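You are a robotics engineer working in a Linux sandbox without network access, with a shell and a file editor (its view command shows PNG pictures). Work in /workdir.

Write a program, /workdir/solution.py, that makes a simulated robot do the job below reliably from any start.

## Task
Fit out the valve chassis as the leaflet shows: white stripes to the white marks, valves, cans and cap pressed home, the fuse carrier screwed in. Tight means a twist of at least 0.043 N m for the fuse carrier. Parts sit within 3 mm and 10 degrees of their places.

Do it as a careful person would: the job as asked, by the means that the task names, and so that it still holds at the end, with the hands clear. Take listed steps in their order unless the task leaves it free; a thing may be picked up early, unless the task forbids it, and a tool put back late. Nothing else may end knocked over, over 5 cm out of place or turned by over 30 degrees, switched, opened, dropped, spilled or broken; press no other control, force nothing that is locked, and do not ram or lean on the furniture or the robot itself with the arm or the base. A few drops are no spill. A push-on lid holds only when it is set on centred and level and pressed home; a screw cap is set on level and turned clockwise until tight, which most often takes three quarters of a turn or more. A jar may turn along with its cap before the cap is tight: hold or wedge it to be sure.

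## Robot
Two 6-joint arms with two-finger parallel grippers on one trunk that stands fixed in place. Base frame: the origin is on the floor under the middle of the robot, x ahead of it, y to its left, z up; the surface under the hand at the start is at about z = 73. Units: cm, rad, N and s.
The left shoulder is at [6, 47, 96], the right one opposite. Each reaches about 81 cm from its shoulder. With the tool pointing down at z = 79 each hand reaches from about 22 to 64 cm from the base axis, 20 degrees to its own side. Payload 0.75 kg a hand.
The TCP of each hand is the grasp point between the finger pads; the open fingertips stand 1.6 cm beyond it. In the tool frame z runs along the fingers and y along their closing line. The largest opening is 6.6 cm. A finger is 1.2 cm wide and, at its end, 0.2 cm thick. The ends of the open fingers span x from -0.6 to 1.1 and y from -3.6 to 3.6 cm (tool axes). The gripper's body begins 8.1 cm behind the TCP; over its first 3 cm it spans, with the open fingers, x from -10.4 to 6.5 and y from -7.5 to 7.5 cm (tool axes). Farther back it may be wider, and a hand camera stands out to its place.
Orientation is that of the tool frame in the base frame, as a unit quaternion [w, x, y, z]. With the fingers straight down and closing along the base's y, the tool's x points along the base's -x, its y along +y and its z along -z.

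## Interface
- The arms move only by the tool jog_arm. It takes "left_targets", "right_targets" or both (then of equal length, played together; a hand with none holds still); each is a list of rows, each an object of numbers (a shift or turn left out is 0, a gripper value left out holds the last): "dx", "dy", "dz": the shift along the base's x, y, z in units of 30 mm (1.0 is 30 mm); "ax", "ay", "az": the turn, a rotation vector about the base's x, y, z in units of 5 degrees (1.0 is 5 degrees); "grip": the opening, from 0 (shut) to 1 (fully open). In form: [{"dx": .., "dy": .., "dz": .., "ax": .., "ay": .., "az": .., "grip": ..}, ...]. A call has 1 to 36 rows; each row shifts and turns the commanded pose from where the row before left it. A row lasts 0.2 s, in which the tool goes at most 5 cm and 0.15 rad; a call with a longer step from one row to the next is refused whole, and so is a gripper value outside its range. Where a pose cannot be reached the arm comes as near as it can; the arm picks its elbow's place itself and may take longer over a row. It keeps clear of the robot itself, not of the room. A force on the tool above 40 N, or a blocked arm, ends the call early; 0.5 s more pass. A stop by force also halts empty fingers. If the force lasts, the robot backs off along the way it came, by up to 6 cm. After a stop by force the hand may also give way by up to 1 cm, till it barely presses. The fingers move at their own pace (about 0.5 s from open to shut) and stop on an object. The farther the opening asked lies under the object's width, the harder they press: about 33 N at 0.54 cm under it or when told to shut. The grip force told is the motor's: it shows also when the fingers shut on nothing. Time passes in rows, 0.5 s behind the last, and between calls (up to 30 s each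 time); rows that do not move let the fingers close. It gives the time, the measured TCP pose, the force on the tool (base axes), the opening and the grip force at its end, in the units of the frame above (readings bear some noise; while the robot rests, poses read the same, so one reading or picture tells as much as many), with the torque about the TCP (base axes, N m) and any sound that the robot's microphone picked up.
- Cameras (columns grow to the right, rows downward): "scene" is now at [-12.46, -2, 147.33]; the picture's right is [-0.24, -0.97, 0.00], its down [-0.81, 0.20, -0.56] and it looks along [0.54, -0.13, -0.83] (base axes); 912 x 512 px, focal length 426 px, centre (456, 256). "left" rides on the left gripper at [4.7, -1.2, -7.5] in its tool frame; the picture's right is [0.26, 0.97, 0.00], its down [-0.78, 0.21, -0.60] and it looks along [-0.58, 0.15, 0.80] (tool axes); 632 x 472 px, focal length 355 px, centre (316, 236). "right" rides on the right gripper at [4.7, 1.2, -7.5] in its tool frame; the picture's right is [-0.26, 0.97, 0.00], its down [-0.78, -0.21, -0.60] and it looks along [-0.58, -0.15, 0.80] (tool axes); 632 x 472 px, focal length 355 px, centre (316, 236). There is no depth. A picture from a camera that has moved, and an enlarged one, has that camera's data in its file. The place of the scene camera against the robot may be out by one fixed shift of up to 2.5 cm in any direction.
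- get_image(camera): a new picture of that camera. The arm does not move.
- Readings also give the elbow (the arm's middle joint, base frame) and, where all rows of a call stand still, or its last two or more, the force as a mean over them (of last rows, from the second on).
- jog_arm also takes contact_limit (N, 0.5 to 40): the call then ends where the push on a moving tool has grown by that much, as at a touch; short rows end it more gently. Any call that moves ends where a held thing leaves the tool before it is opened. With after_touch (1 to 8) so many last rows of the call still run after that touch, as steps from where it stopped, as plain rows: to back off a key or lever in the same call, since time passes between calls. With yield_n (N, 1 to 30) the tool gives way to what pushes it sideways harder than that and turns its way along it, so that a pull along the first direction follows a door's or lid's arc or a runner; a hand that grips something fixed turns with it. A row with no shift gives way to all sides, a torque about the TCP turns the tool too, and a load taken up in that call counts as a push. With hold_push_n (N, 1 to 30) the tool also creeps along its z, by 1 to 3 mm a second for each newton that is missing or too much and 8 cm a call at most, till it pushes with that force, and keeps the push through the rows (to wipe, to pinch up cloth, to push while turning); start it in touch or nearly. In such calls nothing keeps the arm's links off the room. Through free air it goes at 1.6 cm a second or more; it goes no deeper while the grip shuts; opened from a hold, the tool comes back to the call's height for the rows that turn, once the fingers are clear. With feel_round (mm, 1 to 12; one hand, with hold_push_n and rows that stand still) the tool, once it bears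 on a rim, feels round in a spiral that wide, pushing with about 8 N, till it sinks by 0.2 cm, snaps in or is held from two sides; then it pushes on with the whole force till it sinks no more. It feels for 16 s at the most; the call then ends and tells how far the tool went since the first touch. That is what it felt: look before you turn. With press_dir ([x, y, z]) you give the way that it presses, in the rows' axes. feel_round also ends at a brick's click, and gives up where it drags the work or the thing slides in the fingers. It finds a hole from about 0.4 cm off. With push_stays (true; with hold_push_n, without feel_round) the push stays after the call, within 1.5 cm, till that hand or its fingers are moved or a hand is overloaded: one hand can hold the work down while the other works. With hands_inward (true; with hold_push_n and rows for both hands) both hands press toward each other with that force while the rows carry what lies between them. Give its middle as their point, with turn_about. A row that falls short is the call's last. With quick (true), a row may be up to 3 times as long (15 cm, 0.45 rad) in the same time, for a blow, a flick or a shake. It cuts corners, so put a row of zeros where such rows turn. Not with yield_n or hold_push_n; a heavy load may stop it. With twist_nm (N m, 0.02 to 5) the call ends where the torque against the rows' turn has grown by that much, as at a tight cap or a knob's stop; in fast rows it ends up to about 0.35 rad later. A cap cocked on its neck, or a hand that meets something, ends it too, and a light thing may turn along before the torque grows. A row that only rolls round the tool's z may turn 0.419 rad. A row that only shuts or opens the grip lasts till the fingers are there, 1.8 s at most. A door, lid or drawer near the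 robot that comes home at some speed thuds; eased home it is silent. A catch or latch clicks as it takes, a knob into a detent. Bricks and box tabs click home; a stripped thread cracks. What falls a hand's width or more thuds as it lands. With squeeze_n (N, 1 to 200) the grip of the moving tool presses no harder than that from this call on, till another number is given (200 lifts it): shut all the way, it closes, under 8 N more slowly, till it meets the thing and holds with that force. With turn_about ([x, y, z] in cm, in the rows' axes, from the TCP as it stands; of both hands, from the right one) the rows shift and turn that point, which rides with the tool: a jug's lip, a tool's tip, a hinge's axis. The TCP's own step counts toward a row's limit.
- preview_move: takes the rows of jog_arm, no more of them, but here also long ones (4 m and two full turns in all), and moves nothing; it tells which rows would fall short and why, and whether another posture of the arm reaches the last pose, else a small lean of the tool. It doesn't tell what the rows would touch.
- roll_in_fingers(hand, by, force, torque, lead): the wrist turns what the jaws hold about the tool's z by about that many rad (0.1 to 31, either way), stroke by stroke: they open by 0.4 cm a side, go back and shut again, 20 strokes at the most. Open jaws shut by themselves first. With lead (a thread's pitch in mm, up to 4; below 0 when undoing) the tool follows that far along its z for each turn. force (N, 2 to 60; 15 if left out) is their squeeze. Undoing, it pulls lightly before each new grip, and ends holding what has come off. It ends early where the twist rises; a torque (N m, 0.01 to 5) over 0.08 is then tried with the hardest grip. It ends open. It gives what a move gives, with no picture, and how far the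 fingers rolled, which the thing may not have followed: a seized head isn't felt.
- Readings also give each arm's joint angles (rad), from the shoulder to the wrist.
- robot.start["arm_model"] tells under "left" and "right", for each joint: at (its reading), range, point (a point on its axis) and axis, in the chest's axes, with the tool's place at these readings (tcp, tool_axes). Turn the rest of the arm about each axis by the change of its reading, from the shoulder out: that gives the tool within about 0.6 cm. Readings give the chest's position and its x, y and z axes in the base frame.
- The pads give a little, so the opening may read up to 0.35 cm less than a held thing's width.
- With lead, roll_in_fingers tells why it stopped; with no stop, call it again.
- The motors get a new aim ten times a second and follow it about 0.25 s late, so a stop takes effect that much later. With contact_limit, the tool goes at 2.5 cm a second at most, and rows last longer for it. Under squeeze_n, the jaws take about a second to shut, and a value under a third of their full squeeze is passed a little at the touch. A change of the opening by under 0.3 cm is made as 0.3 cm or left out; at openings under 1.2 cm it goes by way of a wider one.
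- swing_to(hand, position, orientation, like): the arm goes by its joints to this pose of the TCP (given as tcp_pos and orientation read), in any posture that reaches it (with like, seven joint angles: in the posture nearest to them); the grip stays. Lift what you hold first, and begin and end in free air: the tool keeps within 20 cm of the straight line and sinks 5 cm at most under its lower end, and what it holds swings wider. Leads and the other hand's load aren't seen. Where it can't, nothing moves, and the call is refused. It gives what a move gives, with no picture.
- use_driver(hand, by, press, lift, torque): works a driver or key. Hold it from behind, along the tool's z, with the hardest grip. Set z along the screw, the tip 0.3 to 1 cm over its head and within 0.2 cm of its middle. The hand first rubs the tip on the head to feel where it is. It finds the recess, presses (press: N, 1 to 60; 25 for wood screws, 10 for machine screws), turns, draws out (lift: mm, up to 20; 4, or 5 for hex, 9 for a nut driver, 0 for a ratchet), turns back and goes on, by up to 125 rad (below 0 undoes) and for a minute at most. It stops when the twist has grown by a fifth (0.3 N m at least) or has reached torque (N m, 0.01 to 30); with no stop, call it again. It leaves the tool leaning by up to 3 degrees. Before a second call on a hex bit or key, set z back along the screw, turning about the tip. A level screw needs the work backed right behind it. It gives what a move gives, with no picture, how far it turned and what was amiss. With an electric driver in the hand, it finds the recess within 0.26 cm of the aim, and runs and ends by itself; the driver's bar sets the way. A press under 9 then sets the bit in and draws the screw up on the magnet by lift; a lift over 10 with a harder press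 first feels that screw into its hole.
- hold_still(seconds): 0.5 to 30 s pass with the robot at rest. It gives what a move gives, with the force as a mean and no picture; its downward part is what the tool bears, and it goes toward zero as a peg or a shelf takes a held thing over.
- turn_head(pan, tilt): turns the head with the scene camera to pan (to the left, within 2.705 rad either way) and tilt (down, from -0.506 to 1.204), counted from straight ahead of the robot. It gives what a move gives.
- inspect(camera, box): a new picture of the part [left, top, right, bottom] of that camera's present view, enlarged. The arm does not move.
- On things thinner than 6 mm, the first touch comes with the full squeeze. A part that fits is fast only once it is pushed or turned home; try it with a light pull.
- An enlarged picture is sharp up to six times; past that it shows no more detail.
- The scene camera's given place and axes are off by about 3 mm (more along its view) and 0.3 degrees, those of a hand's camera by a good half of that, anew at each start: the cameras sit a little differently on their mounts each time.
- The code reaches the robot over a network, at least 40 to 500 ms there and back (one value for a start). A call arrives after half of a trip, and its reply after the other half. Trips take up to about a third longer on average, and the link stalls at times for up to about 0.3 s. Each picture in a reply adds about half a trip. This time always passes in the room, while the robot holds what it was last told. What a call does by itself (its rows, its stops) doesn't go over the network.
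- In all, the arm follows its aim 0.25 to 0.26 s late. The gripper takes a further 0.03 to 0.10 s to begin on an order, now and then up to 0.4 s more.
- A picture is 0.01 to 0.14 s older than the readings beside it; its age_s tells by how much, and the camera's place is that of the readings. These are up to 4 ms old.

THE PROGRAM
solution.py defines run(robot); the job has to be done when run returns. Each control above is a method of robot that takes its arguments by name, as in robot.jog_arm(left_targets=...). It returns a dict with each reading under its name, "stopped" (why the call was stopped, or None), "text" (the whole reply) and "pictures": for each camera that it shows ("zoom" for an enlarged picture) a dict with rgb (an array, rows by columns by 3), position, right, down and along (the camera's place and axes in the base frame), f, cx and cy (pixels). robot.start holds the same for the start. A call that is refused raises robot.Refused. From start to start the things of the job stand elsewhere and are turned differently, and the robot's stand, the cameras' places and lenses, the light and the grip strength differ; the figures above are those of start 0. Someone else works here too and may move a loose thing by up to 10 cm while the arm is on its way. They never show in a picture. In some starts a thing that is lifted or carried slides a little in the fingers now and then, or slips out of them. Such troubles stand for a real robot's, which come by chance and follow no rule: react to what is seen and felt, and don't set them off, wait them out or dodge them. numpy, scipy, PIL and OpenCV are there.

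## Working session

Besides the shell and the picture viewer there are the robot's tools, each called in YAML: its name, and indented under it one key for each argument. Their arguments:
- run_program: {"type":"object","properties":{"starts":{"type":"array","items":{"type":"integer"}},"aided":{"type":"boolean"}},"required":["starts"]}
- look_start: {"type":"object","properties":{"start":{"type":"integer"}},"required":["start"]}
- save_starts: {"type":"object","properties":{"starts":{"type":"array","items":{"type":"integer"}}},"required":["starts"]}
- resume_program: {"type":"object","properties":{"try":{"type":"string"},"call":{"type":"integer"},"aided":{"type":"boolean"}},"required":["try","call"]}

Start 0 reads:
time_s: 0.0
left_tcp_pos: [34.24, 8.32, 103.59]
left_orientation: [-0.005, 0.002, 1.0, 0.006]
left_force: [0.3, 0.5, -0.8]
left_torque: [-0.01, 0.0, -0.01]
left_opening: 6.6
left_grip_force: 0.0
left_joint angles: [0.939, 0.447, 0.0, 1.021, 0.002, 1.689, 0.935]
left_elbow: [16.8, 32.18, 120.49]
right_tcp_pos: [39.99, -24.34, 101.61]
right_orientation: [-0.006, -0.002, 1.0, -0.003]
right_force: [-0.2, 0.1, 0.7]
right_torque: [0.0, -0.03, -0.04]
right_opening: 6.6
right_grip_force: 0.1
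right_joint angles: [0.586, 0.18, 0.0, 1.485, 0.002, 1.489, 0.583]
right_elbow: [15.41, -40.81, 124.4]
chest position: [-0.0, -0.01, 96.0]
chest axes: [[1.0, 0.0, 0.0], [0.0, 1.0, 0.0], [0.0, 0.0, 1.0]]
head pan, tilt: [-0.239, 0.981]
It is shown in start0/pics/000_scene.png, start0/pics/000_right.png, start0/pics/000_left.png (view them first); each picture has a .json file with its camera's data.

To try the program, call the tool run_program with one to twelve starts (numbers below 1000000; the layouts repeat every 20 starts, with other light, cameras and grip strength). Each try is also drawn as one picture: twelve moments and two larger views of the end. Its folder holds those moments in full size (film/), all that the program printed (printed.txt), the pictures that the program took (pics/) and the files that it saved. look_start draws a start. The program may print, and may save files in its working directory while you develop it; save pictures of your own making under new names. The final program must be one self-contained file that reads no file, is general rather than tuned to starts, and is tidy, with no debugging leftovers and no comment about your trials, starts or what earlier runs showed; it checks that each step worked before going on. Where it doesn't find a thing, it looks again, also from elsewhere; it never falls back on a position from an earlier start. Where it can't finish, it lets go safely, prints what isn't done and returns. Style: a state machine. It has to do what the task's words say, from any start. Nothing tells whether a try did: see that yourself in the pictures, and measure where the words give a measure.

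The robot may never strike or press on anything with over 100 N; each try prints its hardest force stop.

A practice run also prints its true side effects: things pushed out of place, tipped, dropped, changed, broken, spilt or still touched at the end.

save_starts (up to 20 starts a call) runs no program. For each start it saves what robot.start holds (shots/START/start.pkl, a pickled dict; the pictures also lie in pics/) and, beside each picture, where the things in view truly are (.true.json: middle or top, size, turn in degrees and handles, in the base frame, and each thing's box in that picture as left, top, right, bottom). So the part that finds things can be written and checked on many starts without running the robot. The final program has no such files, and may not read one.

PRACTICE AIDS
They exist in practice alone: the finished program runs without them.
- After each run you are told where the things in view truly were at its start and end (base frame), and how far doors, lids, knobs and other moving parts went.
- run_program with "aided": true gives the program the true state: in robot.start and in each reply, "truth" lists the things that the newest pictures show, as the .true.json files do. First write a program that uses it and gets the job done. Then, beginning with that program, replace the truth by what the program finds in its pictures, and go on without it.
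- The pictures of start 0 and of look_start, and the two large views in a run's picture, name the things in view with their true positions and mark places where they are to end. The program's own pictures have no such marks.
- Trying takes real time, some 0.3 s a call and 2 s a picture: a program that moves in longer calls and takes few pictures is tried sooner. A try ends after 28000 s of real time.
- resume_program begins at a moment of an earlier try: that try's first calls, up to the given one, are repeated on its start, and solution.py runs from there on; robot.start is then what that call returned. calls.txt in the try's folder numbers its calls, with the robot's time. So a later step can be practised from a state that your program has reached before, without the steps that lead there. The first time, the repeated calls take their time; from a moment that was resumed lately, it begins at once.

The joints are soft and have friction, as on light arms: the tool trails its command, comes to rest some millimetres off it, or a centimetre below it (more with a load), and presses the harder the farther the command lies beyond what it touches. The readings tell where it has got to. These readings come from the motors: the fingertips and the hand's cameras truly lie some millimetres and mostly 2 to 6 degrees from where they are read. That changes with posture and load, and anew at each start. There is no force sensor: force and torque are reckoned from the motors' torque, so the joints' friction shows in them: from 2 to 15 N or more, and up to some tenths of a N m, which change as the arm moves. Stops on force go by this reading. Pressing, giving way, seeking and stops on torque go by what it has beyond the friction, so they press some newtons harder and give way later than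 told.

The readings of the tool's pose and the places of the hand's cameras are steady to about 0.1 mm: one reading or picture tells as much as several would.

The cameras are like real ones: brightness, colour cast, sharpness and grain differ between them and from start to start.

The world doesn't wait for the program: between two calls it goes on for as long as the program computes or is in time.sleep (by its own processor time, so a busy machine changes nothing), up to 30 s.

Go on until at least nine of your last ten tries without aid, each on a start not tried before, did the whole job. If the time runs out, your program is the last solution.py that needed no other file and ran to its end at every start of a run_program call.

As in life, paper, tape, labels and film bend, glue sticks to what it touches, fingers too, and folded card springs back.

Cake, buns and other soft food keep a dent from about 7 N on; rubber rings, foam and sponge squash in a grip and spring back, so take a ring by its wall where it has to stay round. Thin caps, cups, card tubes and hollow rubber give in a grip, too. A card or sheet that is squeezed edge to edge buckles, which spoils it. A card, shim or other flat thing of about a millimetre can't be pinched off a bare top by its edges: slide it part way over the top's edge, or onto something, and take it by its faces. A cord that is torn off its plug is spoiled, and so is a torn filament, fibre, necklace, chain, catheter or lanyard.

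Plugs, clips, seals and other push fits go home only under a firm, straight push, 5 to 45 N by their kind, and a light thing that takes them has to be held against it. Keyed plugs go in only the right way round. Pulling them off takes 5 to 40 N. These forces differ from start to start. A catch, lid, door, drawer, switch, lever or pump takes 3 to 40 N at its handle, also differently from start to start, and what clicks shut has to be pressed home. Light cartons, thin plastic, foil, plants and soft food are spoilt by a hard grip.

```bash
cd /workdir; ls -laR . | head -50; cat start0/pics/*.json; nproc; free -g; python3 -V
```

```text
.:
total 16
drwxr-xr-x  4 agent agent 4096 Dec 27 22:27 .
drwxr-xr-x 22 root  root  4096 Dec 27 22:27 ..
drwxr-xr-x  2 agent agent 4096 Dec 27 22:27 pics
drwxr-xr-x  3 agent agent 4096 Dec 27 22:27 start0

./pics:
total 8
drwxr-xr-x 2 agent agent 4096 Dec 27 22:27 .
drwxr-xr-x 4 agent agent 4096 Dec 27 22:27 ..

./start0:
total 12
drwxr-xr-x 3 agent agent 4096 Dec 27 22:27 .
drwxr-xr-x 4 agent agent 4096 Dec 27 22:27 ..
drwxr-xr-x 2 agent agent 4096 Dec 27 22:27 pics

./start0/pics:
total 1572
drwxr-xr-x 2 agent agent   4096 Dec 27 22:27 .
drwxr-xr-x 3 agent agent   4096 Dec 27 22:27 ..
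-rw-r--r-- 1 agent agent    188 Jan  1  1970 000_left.json
-rw-r--r-- 1 agent agent 423793 Jan  1  1970 000_left.png
-rw-r--r-- 1 agent agent    197 Jan  1  1970 000_right.json
-rw-r--r-- 1 agent agent 436490 Jan  1  1970 000_right.png
-rw-r--r-- 1 agent agent    197 Jan  1  1970 000_scene.json
-rw-r--r-- 1 agent agent 724558 Jan  1  1970 000_scene.png
{"position": [29.49, 7.0, 111.06], "right": [-0.2507, 0.9679, 0.015], "down": [0.7825, 0.1936, 0.5918], "along": [0.57, 0.16, -0.8059], "f": 354.7, "cx": 316.0, "cy": 236.0, "age_s": 0.03}{"position": [35.36, -23.1, 109.25], "right": [0.2545, 0.967, -0.0073], "down": [0.7829, -0.2016, 0.5886], "along": [0.5678, -0.1555, -0.8084], "f": 354.7, "cx": 316.0, "cy": 236.0, "age_s": 0.042}{"position": [-12.46, -2.0, 147.33], "right": [-0.2367, -0.9716, 0.0], "down": [-0.8071, 0.1966, -0.5567], "along": [0.5409, -0.1318, -0.8307], "f": 425.7, "cx": 456.0, "cy": 256.0, "age_s": 0.046}2
               total        used        free      shared  buff/cache   available
Mem:               3           0           3           0           0           3
Swap:              0           0           0
Python 3.13.15
```

View /workdir/start0/pics/000_scene.png

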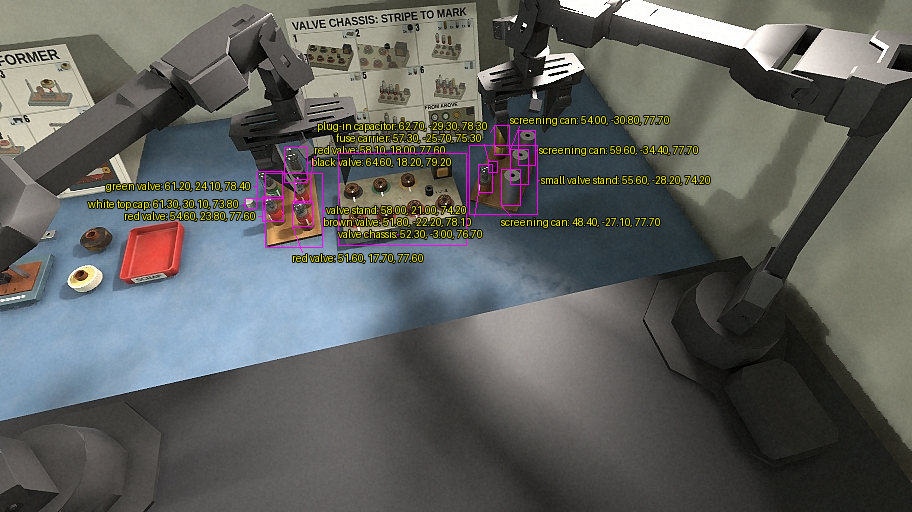

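View /workdir/start0/pics/000_right.png

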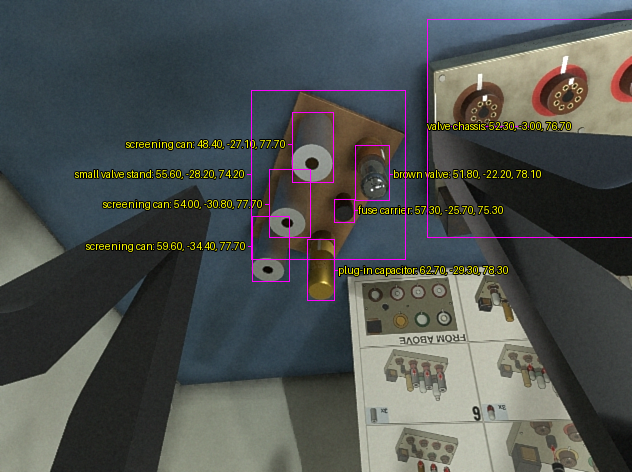

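View /workdir/start0/pics/000_left.png

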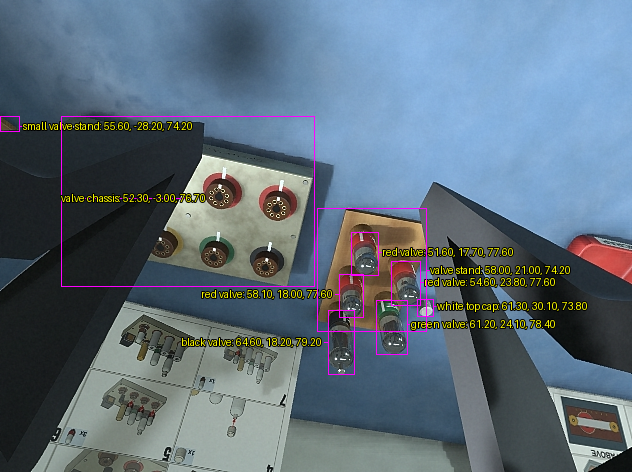

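save_starts:
  starts: [0,1,2,3,4,5,6,7,8,9,10,11,12,13,14,15,16,17,18,19]

```text
shots/0: start.pkl, pics/000_scene.true.json, pics/000_right.true.json, pics/000_left.true.json
shots/1: start.pkl, pics/000_scene.true.json, pics/000_right.true.json, pics/000_left.true.json
shots/2: start.pkl, pics/000_scene.true.json, pics/000_right.true.json, pics/000_left.true.json
shots/3: start.pkl, pics/000_scene.true.json, pics/000_right.true.json, pics/000_left.true.json
shots/4: start.pkl, pics/000_scene.true.json, pics/000_right.true.json, pics/000_left.true.json
shots/5: start.pkl, pics/000_scene.true.json, pics/000_right.true.json, pics/000_left.true.json
shots/6: start.pkl, pics/000_scene.true.json, pics/000_right.true.json, pics/000_left.true.json
shots/7: start.pkl, pics/000_scene.true.json, pics/000_right.true.json, pics/000_left.true.json
shots/8: start.pkl, pics/000_scene.true.json, pics/000_right.true.json, pics/000_left.true.json
shots/9: start.pkl, pics/000_scene.true.json, pics/000_right.true.json, pics/000_left.true.json
shots/10: start.pkl, pics/000_scene.true.json, pics/000_right.true.json, pics/000_left.true.json
shots/11: start.pkl, pics/000_scene.true.json, pics/000_right.true.json, pics/000_left.true.json
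shots/12: start.pkl, pics/000_scene.true.json, pics/000_right.true.json, pics/000_left.true.json
shots/13: start.pkl, pics/000_scene.true.json, pics/000_right.true.json, pics/000_left.true.json
shots/14: start.pkl, pics/000_scene.true.json, pics/000_right.true.json, pics/000_left.true.json
shots/15: start.pkl, pics/000_scene.true.json, pics/000_right.true.json, pics/000_left.true.json
shots/16: start.pkl, pics/000_scene.true.json, pics/000_right.true.json, pics/000_left.true.json
shots/17: start.pkl, pics/000_scene.true.json, pics/000_right.true.json, pics/000_left.true.json
shots/18: start.pkl, pics/000_scene.true.json, pics/000_right.true.json, pics/000_left.true.json
shots/19: start.pkl, pics/000_scene.true.json, pics/000_right.true.json, pics/000_left.true.json
```

```bash
cd /workdir; ls -R shots | head -30; cat shots/0/pics/*scene*.true.json; python3 -c "
import pickle
d=pickle.load(open('shots/0/start.pkl','rb'))
for k,v in d.items():
    if k!='pictures': print(k, repr(v))
print({k:list(v.keys()) for k,v in d['pictures'].items()})
"; pip list 2>/dev/null
```

```text
shots:
0
1
10
11
12
13
14
15
16
17
18
19
2
3
4
5
6
7
8
9

shots/0:
pics
start.pkl

shots/0/pics:
000_left.json
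000_left.png
000_left.true.json
{"time_s": 0.0, "things": [{"name": "fuse carrier", "centre": [57.3, -25.7, 75.3], "size": [2.2, 2.2, 2.9], "yaw": 57.0, "tilt": 0, "foot_top_z": [73.9, 76.8], "box": [488, 161, 497, 172]}, {"name": "black valve", "centre": [64.6, 18.2, 79.2], "size": [3.2, 3.2, 10.5], "yaw": -103.0, "tilt": 0, "foot_top_z": [74.0, 84.5], "box": [284, 147, 307, 182]}, {"name": "green valve", "centre": [61.2, 24.1, 78.4], "size": [3.0, 3.0, 8.7], "yaw": -43.0, "tilt": 0, "foot_top_z": [74.0, 82.7], "box": [257, 171, 282, 198]}, {"name": "plug-in capacitor", "centre": [62.7, -29.3, 78.3], "size": [2.9, 2.9, 8.6], "yaw": -88.0, "tilt": 0, "foot_top_z": [74.0, 82.6], "box": [494, 125, 509, 154]}, {"name": "white top cap", "centre": [61.3, 30.1, 73.8], "size": [1.8, 1.8, 1.7], "yaw": 121.0, "tilt": 0, "foot_top_z": [73.0, 74.7], "box": [245, 198, 256, 208]}, {"name": "red valve", "centre": [51.6, 17.7, 77.6], "size": [2.9, 2.9, 7.1], "yaw": -63.0, "tilt": 0, "foot_top_z": [74.0, 81.1], "box": [292, 201, 312, 226]}, {"name": "red valve", "centre": [54.6, 23.8, 77.6], "size": [2.9, 2.9, 7.1], "yaw": -128.0, "tilt": 0, "foot_top_z": [74.0, 81.1], "box": [262, 196, 283, 221]}, {"name": "red valve", "centre": [58.1, 18.0, 77.6], "size": [2.9, 2.9, 7.1], "yaw": -78.0, "tilt": 0, "foot_top_z": [74.0, 81.1], "box": [294, 179, 310, 203]}, {"name": "screening can", "centre": [48.4, -27.1, 77.7], "size": [3.4, 3.4, 7.8], "yaw": 57.0, "tilt": 0, "foot_top_z": [73.8, 81.5], "box": [501, 169, 520, 205]}, {"name": "screening can", "centre": [54.0, -30.8, 77.7], "size": [3.4, 3.4, 7.8], "yaw": 57.0, "tilt": 0, "foot_top_z": [73.8, 81.5], "box": [510, 149, 528, 184]}, {"name": "screening can", "centre": [59.6, -34.4, 77.7], "size": [3.4, 3.4, 7.8], "yaw": 57.0, "tilt": 0, "foot_top_z":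 [73.8, 81.5], "box": [518, 130, 535, 165]}, {"name": "brown valve", "centre": [51.8, -22.2, 78.1], "size": [2.9, 2.9, 8.1], "yaw": -153.0, "tilt": 0, "foot_top_z": [74.0, 82.1], "box": [478, 164, 492, 192]}, {"name": "small valve stand", "centre": [55.6, -28.2, 74.2], "size": [11.4, 19.0, 2.4], "yaw": -123.0, "tilt": 0, "foot_top_z": [73.0, 75.4], "box": [469, 145, 537, 214]}, {"name": "valve chassis", "centre": [52.3, -3.0, 76.7], "size": [26.0, 15.6, 7.4], "yaw": -90.0, "tilt": 0, "foot_top_z": [73.0, 80.4], "box": [338, 153, 466, 245]}, {"name": "valve stand", "centre": [58.0, 21.0, 74.2], "size": [11.4, 19.0, 2.4], "yaw": -88.0, "tilt": 0, "foot_top_z": [73.0, 75.4], "box": [265, 173, 322, 247]}]}stopped None
text 'time_s: 0.0\nleft_tcp_pos: [34.24, 8.32, 103.59]\nleft_orientation: [-0.005, 0.002, 1.0, 0.006]\nleft_force: [0.3, 0.5, -0.8]\nleft_torque: [-0.01, 0.0, -0.01]\nleft_opening: 6.6\nleft_grip_force: 0.0\nleft_joint angles: [0.939, 0.447, 0.0, 1.021, 0.002, 1.689, 0.935]\nleft_elbow: [16.8, 32.18, 120.49]\nright_tcp_pos: [39.99, -24.34, 101.61]\nright_orientation: [-0.006, -0.002, 1.0, -0.003]\nright_force: [-0.2, 0.1, 0.7]\nright_torque: [0.0, -0.03, -0.04]\nright_opening: 6.6\nright_grip_force: 0.1\nright_joint angles: [0.586, 0.18, 0.0, 1.485, 0.002, 1.489, 0.583]\nright_elbow: [15.41, -40.81, 124.4]\nchest position: [-0.0, -0.01, 96.0]\nchest axes: [[1.0, 0.0, 0.0], [0.0, 1.0, 0.0], [0.0, 0.0, 1.0]]\nhead pan, tilt: [-0.239, 0.981]'
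time_s 0.0
left_tcp_pos [34.24, 8.32, 103.59]
left_orientation [-0.005, 0.002, 1.0, 0.006]
left_force [0.3, 0.5, -0.8]
left_torque [-0.01, 0.0, -0.01]
left_opening 6.6
left_grip_force 0.0
left_joint angles [0.939, 0.447, 0.0, 1.021, 0.002, 1.689, 0.935]
left_elbow [16.8, 32.18, 120.49]
right_tcp_pos [39.99, -24.34, 101.61]
right_orientation [-0.006, -0.002, 1.0, -0.003]
right_force [-0.2, 0.1, 0.7]
right_torque [0.0, -0.03, -0.04]
right_opening 6.6
right_grip_force 0.1
right_joint angles [0.586, 0.18, 0.0, 1.485, 0.002, 1.489, 0.583]
right_elbow [15.41, -40.81, 124.4]
chest position [-0.0, -0.01, 96.0]
chest axes [[1.0, 0.0, 0.0], [0.0, 1.0, 0.0], [0.0, 0.0, 1.0]]
head pan, tilt [-0.239, 0.981]
arm_model {'left': {'at': [0.93951, 0.44698, 0.0, 1.02172, 0.0014, 1.68861, 0.93515], 'range': [[-3.05433, 3.05433], [-1.81514, 1.22173], [0.0, 0.0], [0.03491, 3.10669], [-3.05433, 3.05433], [-1.8326, 2.19911], [-3.05433, 3.05433]], 'point': [[6.0, 47.0, -4.81], [6.0, 47.0, 0.0], [6.0, 47.0, 0.0], [16.82, 32.2, 24.48], [28.57, 16.13, 26.51], [34.44, 8.1, 27.53], [34.33, 8.23, 17.06]], 'axis': [[0.0, 0.0, -1.0], [0.8073, 0.5902, 0.0], [0.0, 0.0, 0.0], [0.8073, 0.5902, 0.0], [-0.5871, 0.8031, -0.1018], [0.8074, 0.5901, -0.0014], [0.0105, -0.012, 0.9999]], 'slides': [False, False, False, False, False, False, False], 'tcp': [34.23, 8.34, 7.56], 'tool_axes': [[-0.9999, 0.0037, 0.0098], [0.0038, 0.9999, 0.012], [-0.0097, 0.012, -0.9999]]}, 'right': {'at': [0.58678, 0.18012, 0.0, 1.4858, 0.00209, 1.48894, 0.58277], 'range': [[-3.05433, 3.05433], [-1.81514, 1.22173], [0.0, 0.0], [0.03491, 3.10669], [-3.05433, 3.05433], [-1.8326, 2.19911], [-3.05433, 3.05433]], 'point': [[6.0, -47.0, -4.8], [6.0, -47.0, 0.0], [6.0, -47.0, 0.0], [15.36, -40.78, 28.45], [31.93, -29.75, 26.55], [40.22, -24.24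, 25.6], [40.09, -24.3, 15.12]], 'axis': [[0.0, 0.0, 1.0], [-0.5538, 0.8327, 0.0], [0.0, 0.0, 0.0], [-0.5538, 0.8327, 0.0], [0.8289, 0.5512, -0.0951], [-0.5536, 0.8328, 0.0021], [-0.0123, -0.0057, -0.9999]], 'slides': [False, False, False, False, False, False, False], 'tcp': [39.98, -24.35, 5.62], 'tool_axes': [[-0.9999, -0.003, 0.0116], [-0.0031, 1.0, -0.0056], [-0.0116, -0.0057, -0.9999]]}}
{'scene': ['position', 'right', 'down', 'along', 'f', 'cx', 'cy', 'age_s', 'rgb'], 'right': ['position', 'right', 'down', 'along', 'f', 'cx', 'cy', 'age_s', 'rgb'], 'left': ['position', 'right', 'down', 'along', 'f', 'cx', 'cy', 'age_s', 'rgb']}
```

```bash
cd /workdir; mkdir -p dev view; cat > dev/montage.py <<'E'
import pickle, numpy as np, cv2
for g in range(0,20,4):
    ims=[]
    for s in range(g,g+4):
        d=pickle.load(open(f'shots/{s}/start.pkl','rb'))
        im=d['pictures']['scene']['rgb'].copy()
        cv2.putText(im,str(s),(10,490),0,1.2,(255,255,0),2)
        ims.append(im)
    m=np.vstack([np.hstack(ims[:2]),np.hstack(ims[2:])])
    cv2.imwrite(f'view/scene_{g}.png',m[...,::-1])
E
python3 dev/montage.py
```

```text
(no output)
```

View /workdir/view/scene_0.png

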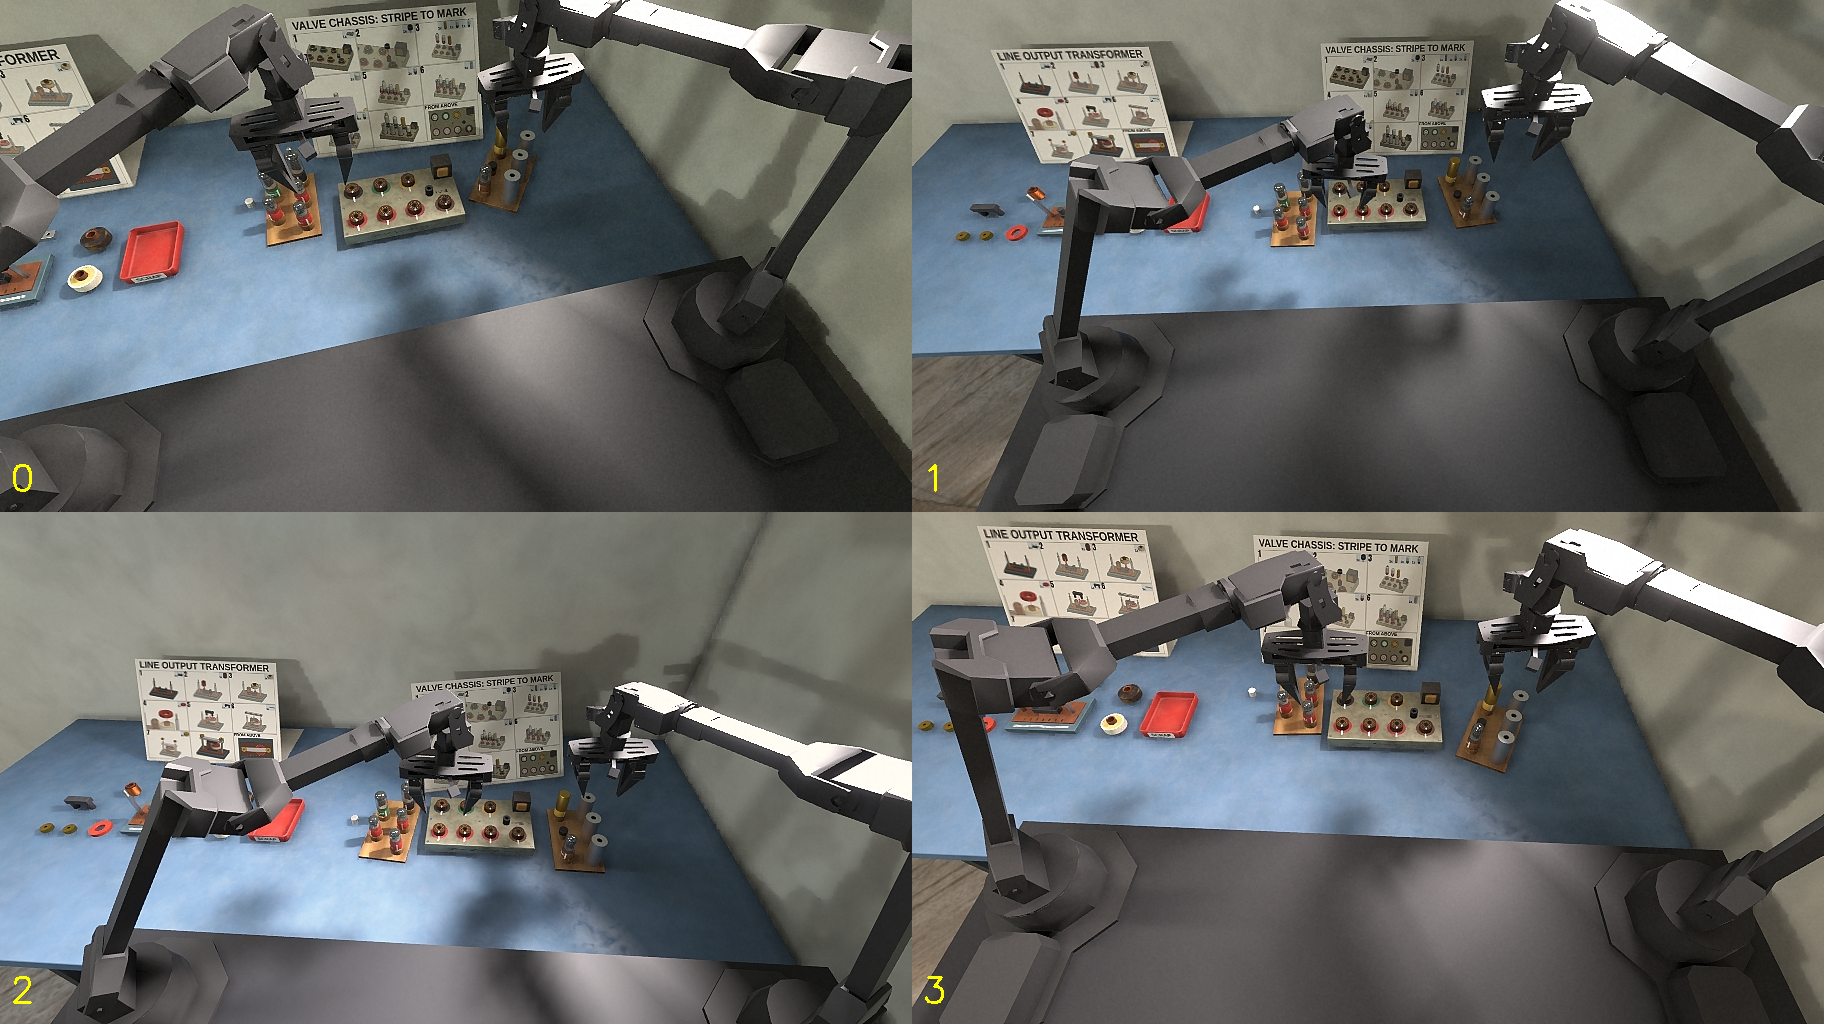

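```bash
cd /workdir; cat > solution.py <<'E'
import numpy as np, cv2
def run(robot):
    r = robot.jog_arm(left_targets=[{"dy":1.0}]*9, right_targets=[{"dy":-0.4}]*9)
    print(r['text']); print(r.keys(), r['pictures'].keys())
    r = robot.get_image(camera='scene')
    print(r['text'])
    for b in ([280,0,490,160],[285,25,355,80],[350,20,420,75],[415,15,485,70],[290,70,360,120],[355,65,425,115],[415,60,485,110],[295,110,365,160],[358,105,428,155],[418,98,488,148],[330,145,480,255],[235,135,345,255],[455,110,555,220]):
        r = robot.inspect(camera='scene', box=b)
        p=r['pictures']['zoom']
        print(b, p['rgb'].shape, {k:v for k,v in p.items() if k!='rgb'})
    print(r['text'])
E
```

```text
(no output)
```

run_program:
  starts: [0]

```text
start 0: the program ran to its end; ended at 5 s after 15 calls; force stops 0; side effects: none; picture: runs/002_start0/film.png
truly, at the start (base frame, cm): fuse carrier middle [57.3, -25.7, 75.3], turned 57.0 degrees; black valve middle [64.6, 18.2, 79.2], turned -103.0 degrees; green valve middle [61.2, 24.1, 78.4], turned -43.0 degrees; plug-in capacitor middle [62.7, -29.3, 78.3], turned -88.0 degrees; white top cap middle [61.3, 30.1, 73.8], turned 121.0 degrees; red valve middle [51.6, 17.7, 77.6], turned -63.0 degrees; red valve middle [54.6, 23.8, 77.6], turned -128.0 degrees; red valve middle [58.1, 18.0, 77.6], turned -78.0 degrees; screening can middle [48.4, -27.1, 77.7], turned 57.0 degrees; screening can middle [54.0, -30.8, 77.7], turned 57.0 degrees; screening can middle [59.6, -34.4, 77.7], turned 57.0 degrees; brown valve middle [51.8, -22.2, 78.1], turned -153.0 degrees; small valve stand middle [55.6, -28.2, 74.2], turned -123.0 degrees; valve chassis middle [52.3, -3.0, 76.7], turned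 -90.0 degrees; valve stand middle [58.0, 21.0, 74.2], turned -88.0 degrees
truly, at the end (base frame, cm): fuse carrier middle [57.3, -25.7, 75.3], turned 57.0 degrees; black valve middle [64.6, 18.2, 79.2], turned -103.0 degrees; green valve middle [61.2, 24.1, 78.4], turned -43.0 degrees; plug-in capacitor middle [62.7, -29.3, 78.3], turned -88.0 degrees; white top cap middle [61.3, 30.1, 73.8], turned 121.0 degrees; red valve middle [51.6, 17.7, 77.6], turned -63.0 degrees; red valve middle [54.6, 23.8, 77.6], turned -128.0 degrees; red valve middle [58.1, 18.0, 77.6], turned -78.0 degrees; screening can middle [48.4, -27.1, 77.7], turned 57.0 degrees; screening can middle [54.0, -30.8, 77.7], turned 57.0 degrees; screening can middle [59.6, -34.4, 77.7], turned 57.0 degrees; brown valve middle [51.8, -22.2, 78.1], turned -153.0 degrees; small valve stand middle [55.6, -28.2, 74.2], turned -123.0 degrees; scrap tray middle [51.8, 49.0, 74.2], turned -90.0 degrees; valve stand middle [58.0, 21.0, 74.2], turned -88.0 degrees; new winding middle [47.8, 61.0, 74.7], turned 90.0 degrees
5, 'age_s': 0.044}
[290, 70, 360, 120] (512, 912, 3) {'position': array([-12.46,  -2.  , 147.33]), 'right': array([-0.2367, -0.9716,  0.    ]), 'down': array([-0.8071,  0.1966, -0.5567]), 'along': array([ 0.5409, -0.1318, -0.8307]), 'f': 4359.3, 'cx': 1797.4, 'cy': 1904.6, 'age_s': 0.033}
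[355, 65, 425, 115] (512, 912, 3) {'position': array([-12.46,  -2.  , 147.33]), 'right': array([-0.2367, -0.9716,  0.    ]), 'down': array([-0.8071,  0.1966, -0.5567]), 'along': array([ 0.5409, -0.1318, -0.8307]), 'f': 4359.3, 'cx': 1131.8, 'cy': 1955.8, 'age_s': 0.043}
[415, 60, 485, 110] (512, 912, 3) {'position': array([-12.46,  -2.  , 147.33]), 'right': array([-0.2367, -0.9716,  0.    ]), 'down': array([-0.8071,  0.1966, -0.5567]), 'along': array([ 0.5409, -0.1318, -0.8307]), 'f': 4359.3, 'cx': 517.4, 'cy': 2007.0, 'age_s': 0.032}
[295, 110, 365, 160] (512, 912, 3) {'position': array([-12.46,  -2.  , 147.33]), 'right': array([-0.2367, -0.9716,  0.    ]), 'down': array([-0.8071,  0.1966, -0.5567]), 'along': array([ 0.5409, -0.1318, -0.8307]), 'f': 4359.3, 'cx': 1746.2, 'cy': 1495.0, 'age_s': 0.031}
[358, 105, 428, 155] (512, 912, 3) {'position': array([-12.46,  -2.  , 147.33]), 'right': array([-0.2367, -0.9716,  0.    ]), 'down': array([-0.8071,  0.1966, -0.5567]), 'along': array([ 0.5409, -0.1318, -0.8307]), 'f': 4359.3, 'cx': 1101.1, 'cy': 1546.2, 'age_s': 0.031}
[418, 98, 488, 148] (512, 912, 3) {'position': array([-12.46,  -2.  , 147.33]), 'right': array([-0.2367, -0.9716,  0.    ]), 'down': array([-0.8071,  0.1966, -0.5567]), 'along': array([ 0.5409, -0.1318, -0.8307]), 'f': 4359.3, 'cx': 486.7, 'cy': 1617.9, 'age_s': 0.02}
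[330, 145, 480, 255] (512, 912, 3) {'position': array([-12.46,  -2.  , 147.33]), 'right': array([-0.2367, -0.9716,  0.    ]), 'down': array([-0.8071,  0.1966, -0.5567]), 'along': array([ 0.5409, -0.1318, -0.8307]), 'f': 1981.5, 'cx': 693.4, 'cy': 516.7, 'age_s': 0.02}
[235, 135, 345, 255] (512, 912, 3) {'position': array([-12.46,  -2.  , 147.33]), 'right': array([-0.2367, -0.9716,  0.    ]), 'down': array([-0.8071,  0.1966, -0.5567]), 'along': array([ 0.5409, -0.1318, -0.8307]), 'f': 1816.4, 'cx': 1164.3, 'cy': 516.3, 'age_s': 0.019}
[455, 110, 555, 220] (512, 912, 3) {'position': array([-12.46,  -2.  , 147.33]), 'right': array([-0.2367, -0.9716,  0.    ]), 'down': array([-0.8071,  0.1966, -0.5567]), 'along': array([ 0.5409, -0.1318, -0.8307]), 'f': 1981.5, 'cx': 227.9, 'cy': 679.6, 'age_s': 0.019}
4.65 times; it has an f, cx and cy of its own
```

```bash
cd /workdir; ls -R runs/002_start0; head -50 runs/002_start0/printed.txt; cat runs/002_start0/calls.txt
```

```text
runs/002_start0:
calls.txt
film
film.png
pics
printed.txt
solution.py

runs/002_start0/film:
00_0s.png
01_0s.png
02_0s.png
03_3s.png
04_3s.png
05_3s.png
06_3s.png
07_3s.png
08_3s.png
09_5s.png
10_5s.png
11_5s.png

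runs/002_start0/pics:
000_left.json
000_left.png
000_right.json
000_right.png
000_scene.json
000_scene.png
002_scene.json
002_scene.png
003_zoom.json
003_zoom.png
004_zoom.json
004_zoom.png
005_zoom.json
005_zoom.png
006_zoom.json
006_zoom.png
007_zoom.json
007_zoom.png
008_zoom.json
008_zoom.png
009_zoom.json
009_zoom.png
010_zoom.json
010_zoom.png
011_zoom.json
011_zoom.png
012_zoom.json
012_zoom.png
013_zoom.json
013_zoom.png
014_zoom.json
014_zoom.png
015_zoom.json
015_zoom.png
time_s: 2.4
left_tcp_pos: [34.27, 35.36, 103.85]
left_orientation: [-0.009, 0.001, 1.0, 0.001]
left_force: [2.6, -0.2, 1.0]
left_torque: [0.03, 0.05, 0.0]
left_opening: 6.6
left_grip_force: 0.1
left_joint angles: [0.387, -0.162, 0.0, 1.824, 0.005, 1.497, 0.386]
left_elbow: [6.99, 46.6, 126.59]
right_tcp_pos: [40.09, -35.04, 101.36]
right_orientation: [-0.012, -0.002, 1.0, -0.005]
right_force: [3.0, 0.9, 0.8]
right_torque: [-0.02, 0.09, 0.01]
right_opening: 6.6
right_grip_force: 0.2
right_joint angles: [0.337, 0.033, 0.0, 1.686, 0.0, 1.447, 0.333]
right_elbow: [12.59, -44.72, 125.8]
left joints allow a turn about the tool's z of: [3.316, -2.618]
right joints allow a turn about the tool's z of: [2.618, -3.316]
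chest position: [-0.0, -0.01, 96.0]
chest axes: [[1.0, 0.0, 0.0], [0.0, 1.0, 0.0], [0.0, 0.0, 1.0]]
head pan, tilt: [-0.239, 0.981]
dict_keys(['stopped', 'text', 'time_s', 'left_tcp_pos', 'left_orientation', 'left_force', 'left_torque', 'left_opening', 'left_grip_force', 'left_joint angles', 'left_elbow', 'right_tcp_pos', 'right_orientation', 'right_force', 'right_torque', 'right_opening', 'right_grip_force', 'right_joint angles', 'right_elbow', "left joints allow a turn about the tool's z of", "right joints allow a turn about the tool's z of", 'chest position', 'chest axes', 'head pan, tilt', 'pictures']) dict_keys([])
taken
[280, 0, 490, 160] (512, 912, 3) {'position': array([-12.46,  -2.  , 147.33]), 'right': array([-0.2367, -0.9716,  0.    ]), 'down': array([-0.8071,  0.1966, -0.5567]), 'along': array([ 0.5409, -0.1318, -0.8307]), 'f': 1362.3, 'cx': 683.2, 'cy': 819.2, 'age_s': 0.045}
[285, 25, 355, 80] (512, 912, 3) {'position': array([-12.46,  -2.  , 147.33]), 'right': array([-0.2367, -0.9716,  0.    ]), 'down': array([-0.8071,  0.1966, -0.5567]), 'along': array([ 0.5409, -0.1318, -0.8307]), 'f': 3963.0, 'cx': 1722.0, 'cy': 2150.4, 'age_s': 0.021}
[350, 20, 420, 75] (512, 912, 3) {'position': array([-12.46,  -2.  , 147.33]), 'right': array([-0.2367, -0.9716,  0.    ]), 'down': array([-0.8071,  0.1966, -0.5567]), 'along': array([ 0.5409, -0.1318, -0.8307]), 'f': 3963.0, 'cx': 1116.9, 'cy': 2196.9, 'age_s': 0.044}
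[415, 15, 485, 70] (512, 912, 3) {'position': array([-12.46,  -2.  , 147.33]), 'right': array([-0.2367, -0.9716,  0.    ]), 'down': array([-0.8071,  0.1966, -0.5567]), 'along': array([ 0.5409, -0.1318, -0.8307]), 'f': 3963.0, 'cx': 511.9, 'cy': 2243.5, 'age_s': 0.044}
[290, 70, 360, 120] (512, 912, 3) {'position': array([-12.46,  -2.  , 147.33]), 'right': array([-0.2367, -0.9716,  0.    ]), 'down': array([-0.8071,  0.1966, -0.5567]), 'along': array([ 0.5409, -0.1318, -0.8307]), 'f': 4359.3, 'cx': 1797.4, 'cy': 1904.6, 'age_s': 0.033}
[355, 65, 425, 115] (512, 912, 3) {'position': array([-12.46,  -2.  , 147.33]), 'right': array([-0.2367, -0.9716,  0.    ]), 'down': array([-0.8071,  0.1966, -0.5567]), 'along': array([ 0.5409, -0.1318, -0.8307]), 'f': 4359.3, 'cx': 1131.8, 'cy': 1955.8, 'age_s': 0.043}
[415, 60, 485, 110] (512, 912, 3) {'position': array([-12.46,  -2.  , 147.33]), 'right': array([-0.2367, -0.9716,  0.    ]), 'down': array([-0.8071,  0.1966, -0.5567]), 'along': array([ 0.5409, -0.1318, -0.8307]), 'f': 4359.3, 'cx': 517.4, 'cy': 2007.0, 'age_s': 0.032}
[295, 110, 365, 160] (512, 912, 3) {'position': array([-12.46,  -2.  , 147.33]), 'right': array([-0.2367, -0.9716,  0.    ]), 'down': array([-0.8071,  0.1966, -0.5567]), 'along': array([ 0.5409, -0.1318, -0.8307]), 'f': 4359.3, 'cx': 1746.2, 'cy': 1495.0, 'age_s': 0.031}
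[358, 105, 428, 155] (512, 912, 3) {'position': array([-12.46,  -2.  , 147.33]), 'right': array([-0.2367, -0.9716,  0.    ]), 'down': array([-0.8071,  0.1966, -0.5567]), 'along': array([ 0.5409, -0.1318, -0.8307]), 'f': 4359.3, 'cx': 1101.1, 'cy': 1546.2, 'age_s': 0.031}
[418, 98, 488, 148] (512, 912, 3) {'position': array([-12.46,  -2.  , 147.33]), 'right': array([-0.2367, -0.9716,  0.    ]), 'down': array([-0.8071,  0.1966, -0.5567]), 'along': array([ 0.5409, -0.1318, -0.8307]), 'f': 4359.3, 'cx': 486.7, 'cy': 1617.9, 'age_s': 0.02}
[330, 145, 480, 255] (512, 912, 3) {'position': array([-12.46,  -2.  , 147.33]), 'right': array([-0.2367, -0.9716,  0.    ]), 'down': array([-0.8071,  0.1966, -0.5567]), 'along': array([ 0.5409, -0.1318, -0.8307]), 'f': 1981.5, 'cx': 693.4, 'cy': 516.7, 'age_s': 0.02}
[235, 135, 345, 255] (512, 912, 3) {'position': array([-12.46,  -2.  , 147.33]), 'right': array([-0.2367, -0.9716,  0.    ]), 'down': array([-0.8071,  0.1966, -0.5567]), 'along': array([ 0.5409, -0.1318, -0.8307]), 'f': 1816.4, 'cx': 1164.3, 'cy': 516.3, 'age_s': 0.019}
[455, 110, 555, 220] (512, 912, 3) {'position': array([-12.46,  -2.  , 147.33]), 'right': array([-0.2367, -0.9716,  0.    ]), 'down': array([-0.8071,  0.1966, -0.5567]), 'along': array([ 0.5409, -0.1318, -0.8307]), 'f': 1981.5, 'cx': 227.9, 'cy': 679.6, 'age_s': 0.019}
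4.65 times; it has an f, cx and cy of its own
1 2.4 s jog_arm
2 2.5 s get_image
3 2.7 s inspect
4 3.0 s inspect
5 3.1 s inspect
6 3.3 s inspect
7 3.5 s inspect
8 3.7 s inspect
9 3.9 s inspect
10 4.1 s inspect
11 4.3 s inspect
12 4.5 s inspect
13 4.7 s inspect
14 4.9 s inspect
15 5.1 s inspect
```

View /workdir/runs/002_start0/film.png

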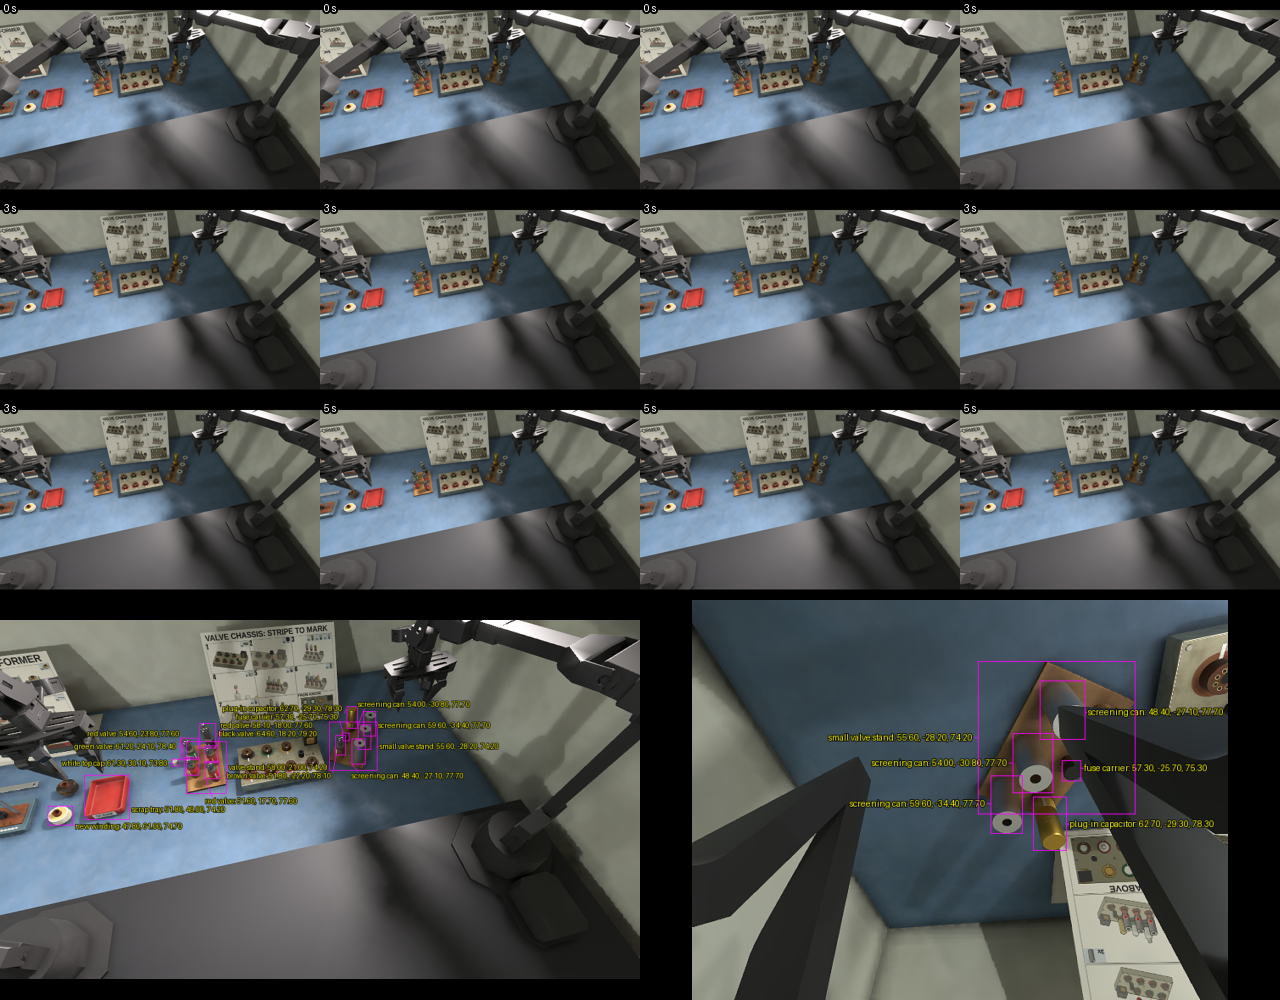

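```bash
cd /workdir; cat > dev/mont.py <<'E'
import sys, cv2, numpy as np
def mont(out, files, cols, scale=1.0, label=True):
    ims=[]
    for f in files:
        im=cv2.imread(f) if isinstance(f,str) else f
        if scale!=1: im=cv2.resize(im,None,fx=scale,fy=scale,interpolation=cv2.INTER_AREA if scale<1 else cv2.INTER_CUBIC)
        if label and isinstance(f,str): cv2.putText(im,f.split('/')[-1][:-4],(4,16),0,0.5,(0,255,255),1)
        ims.append(im)
    h=max(i.shape[0] for i in ims); w=max(i.shape[1] for i in ims)
    rows=(len(ims)+cols-1)//cols
    M=np.zeros((rows*h,cols*w,3),np.uint8)
    for k,i in enumerate(ims):
        M[k//cols*h:k//cols*h+i.shape[0],k%cols*w:k%cols*w+i.shape[1]]=i
    cv2.imwrite(out,M)
if __name__=='__main__':
    mont(sys.argv[1],sys.argv[4:],int(sys.argv[2]),float(sys.argv[3]))
E
python3 - <<'E'
import sys; sys.path.insert(0,'dev')
from mont import *
P='runs/002_start0/pics/%03d_zoom.png'
mont('view/leaf.png',[cv2.imread(P%i)[:,130:780] for i in range(4,13)],3)
E
```

```text
(no output)
```

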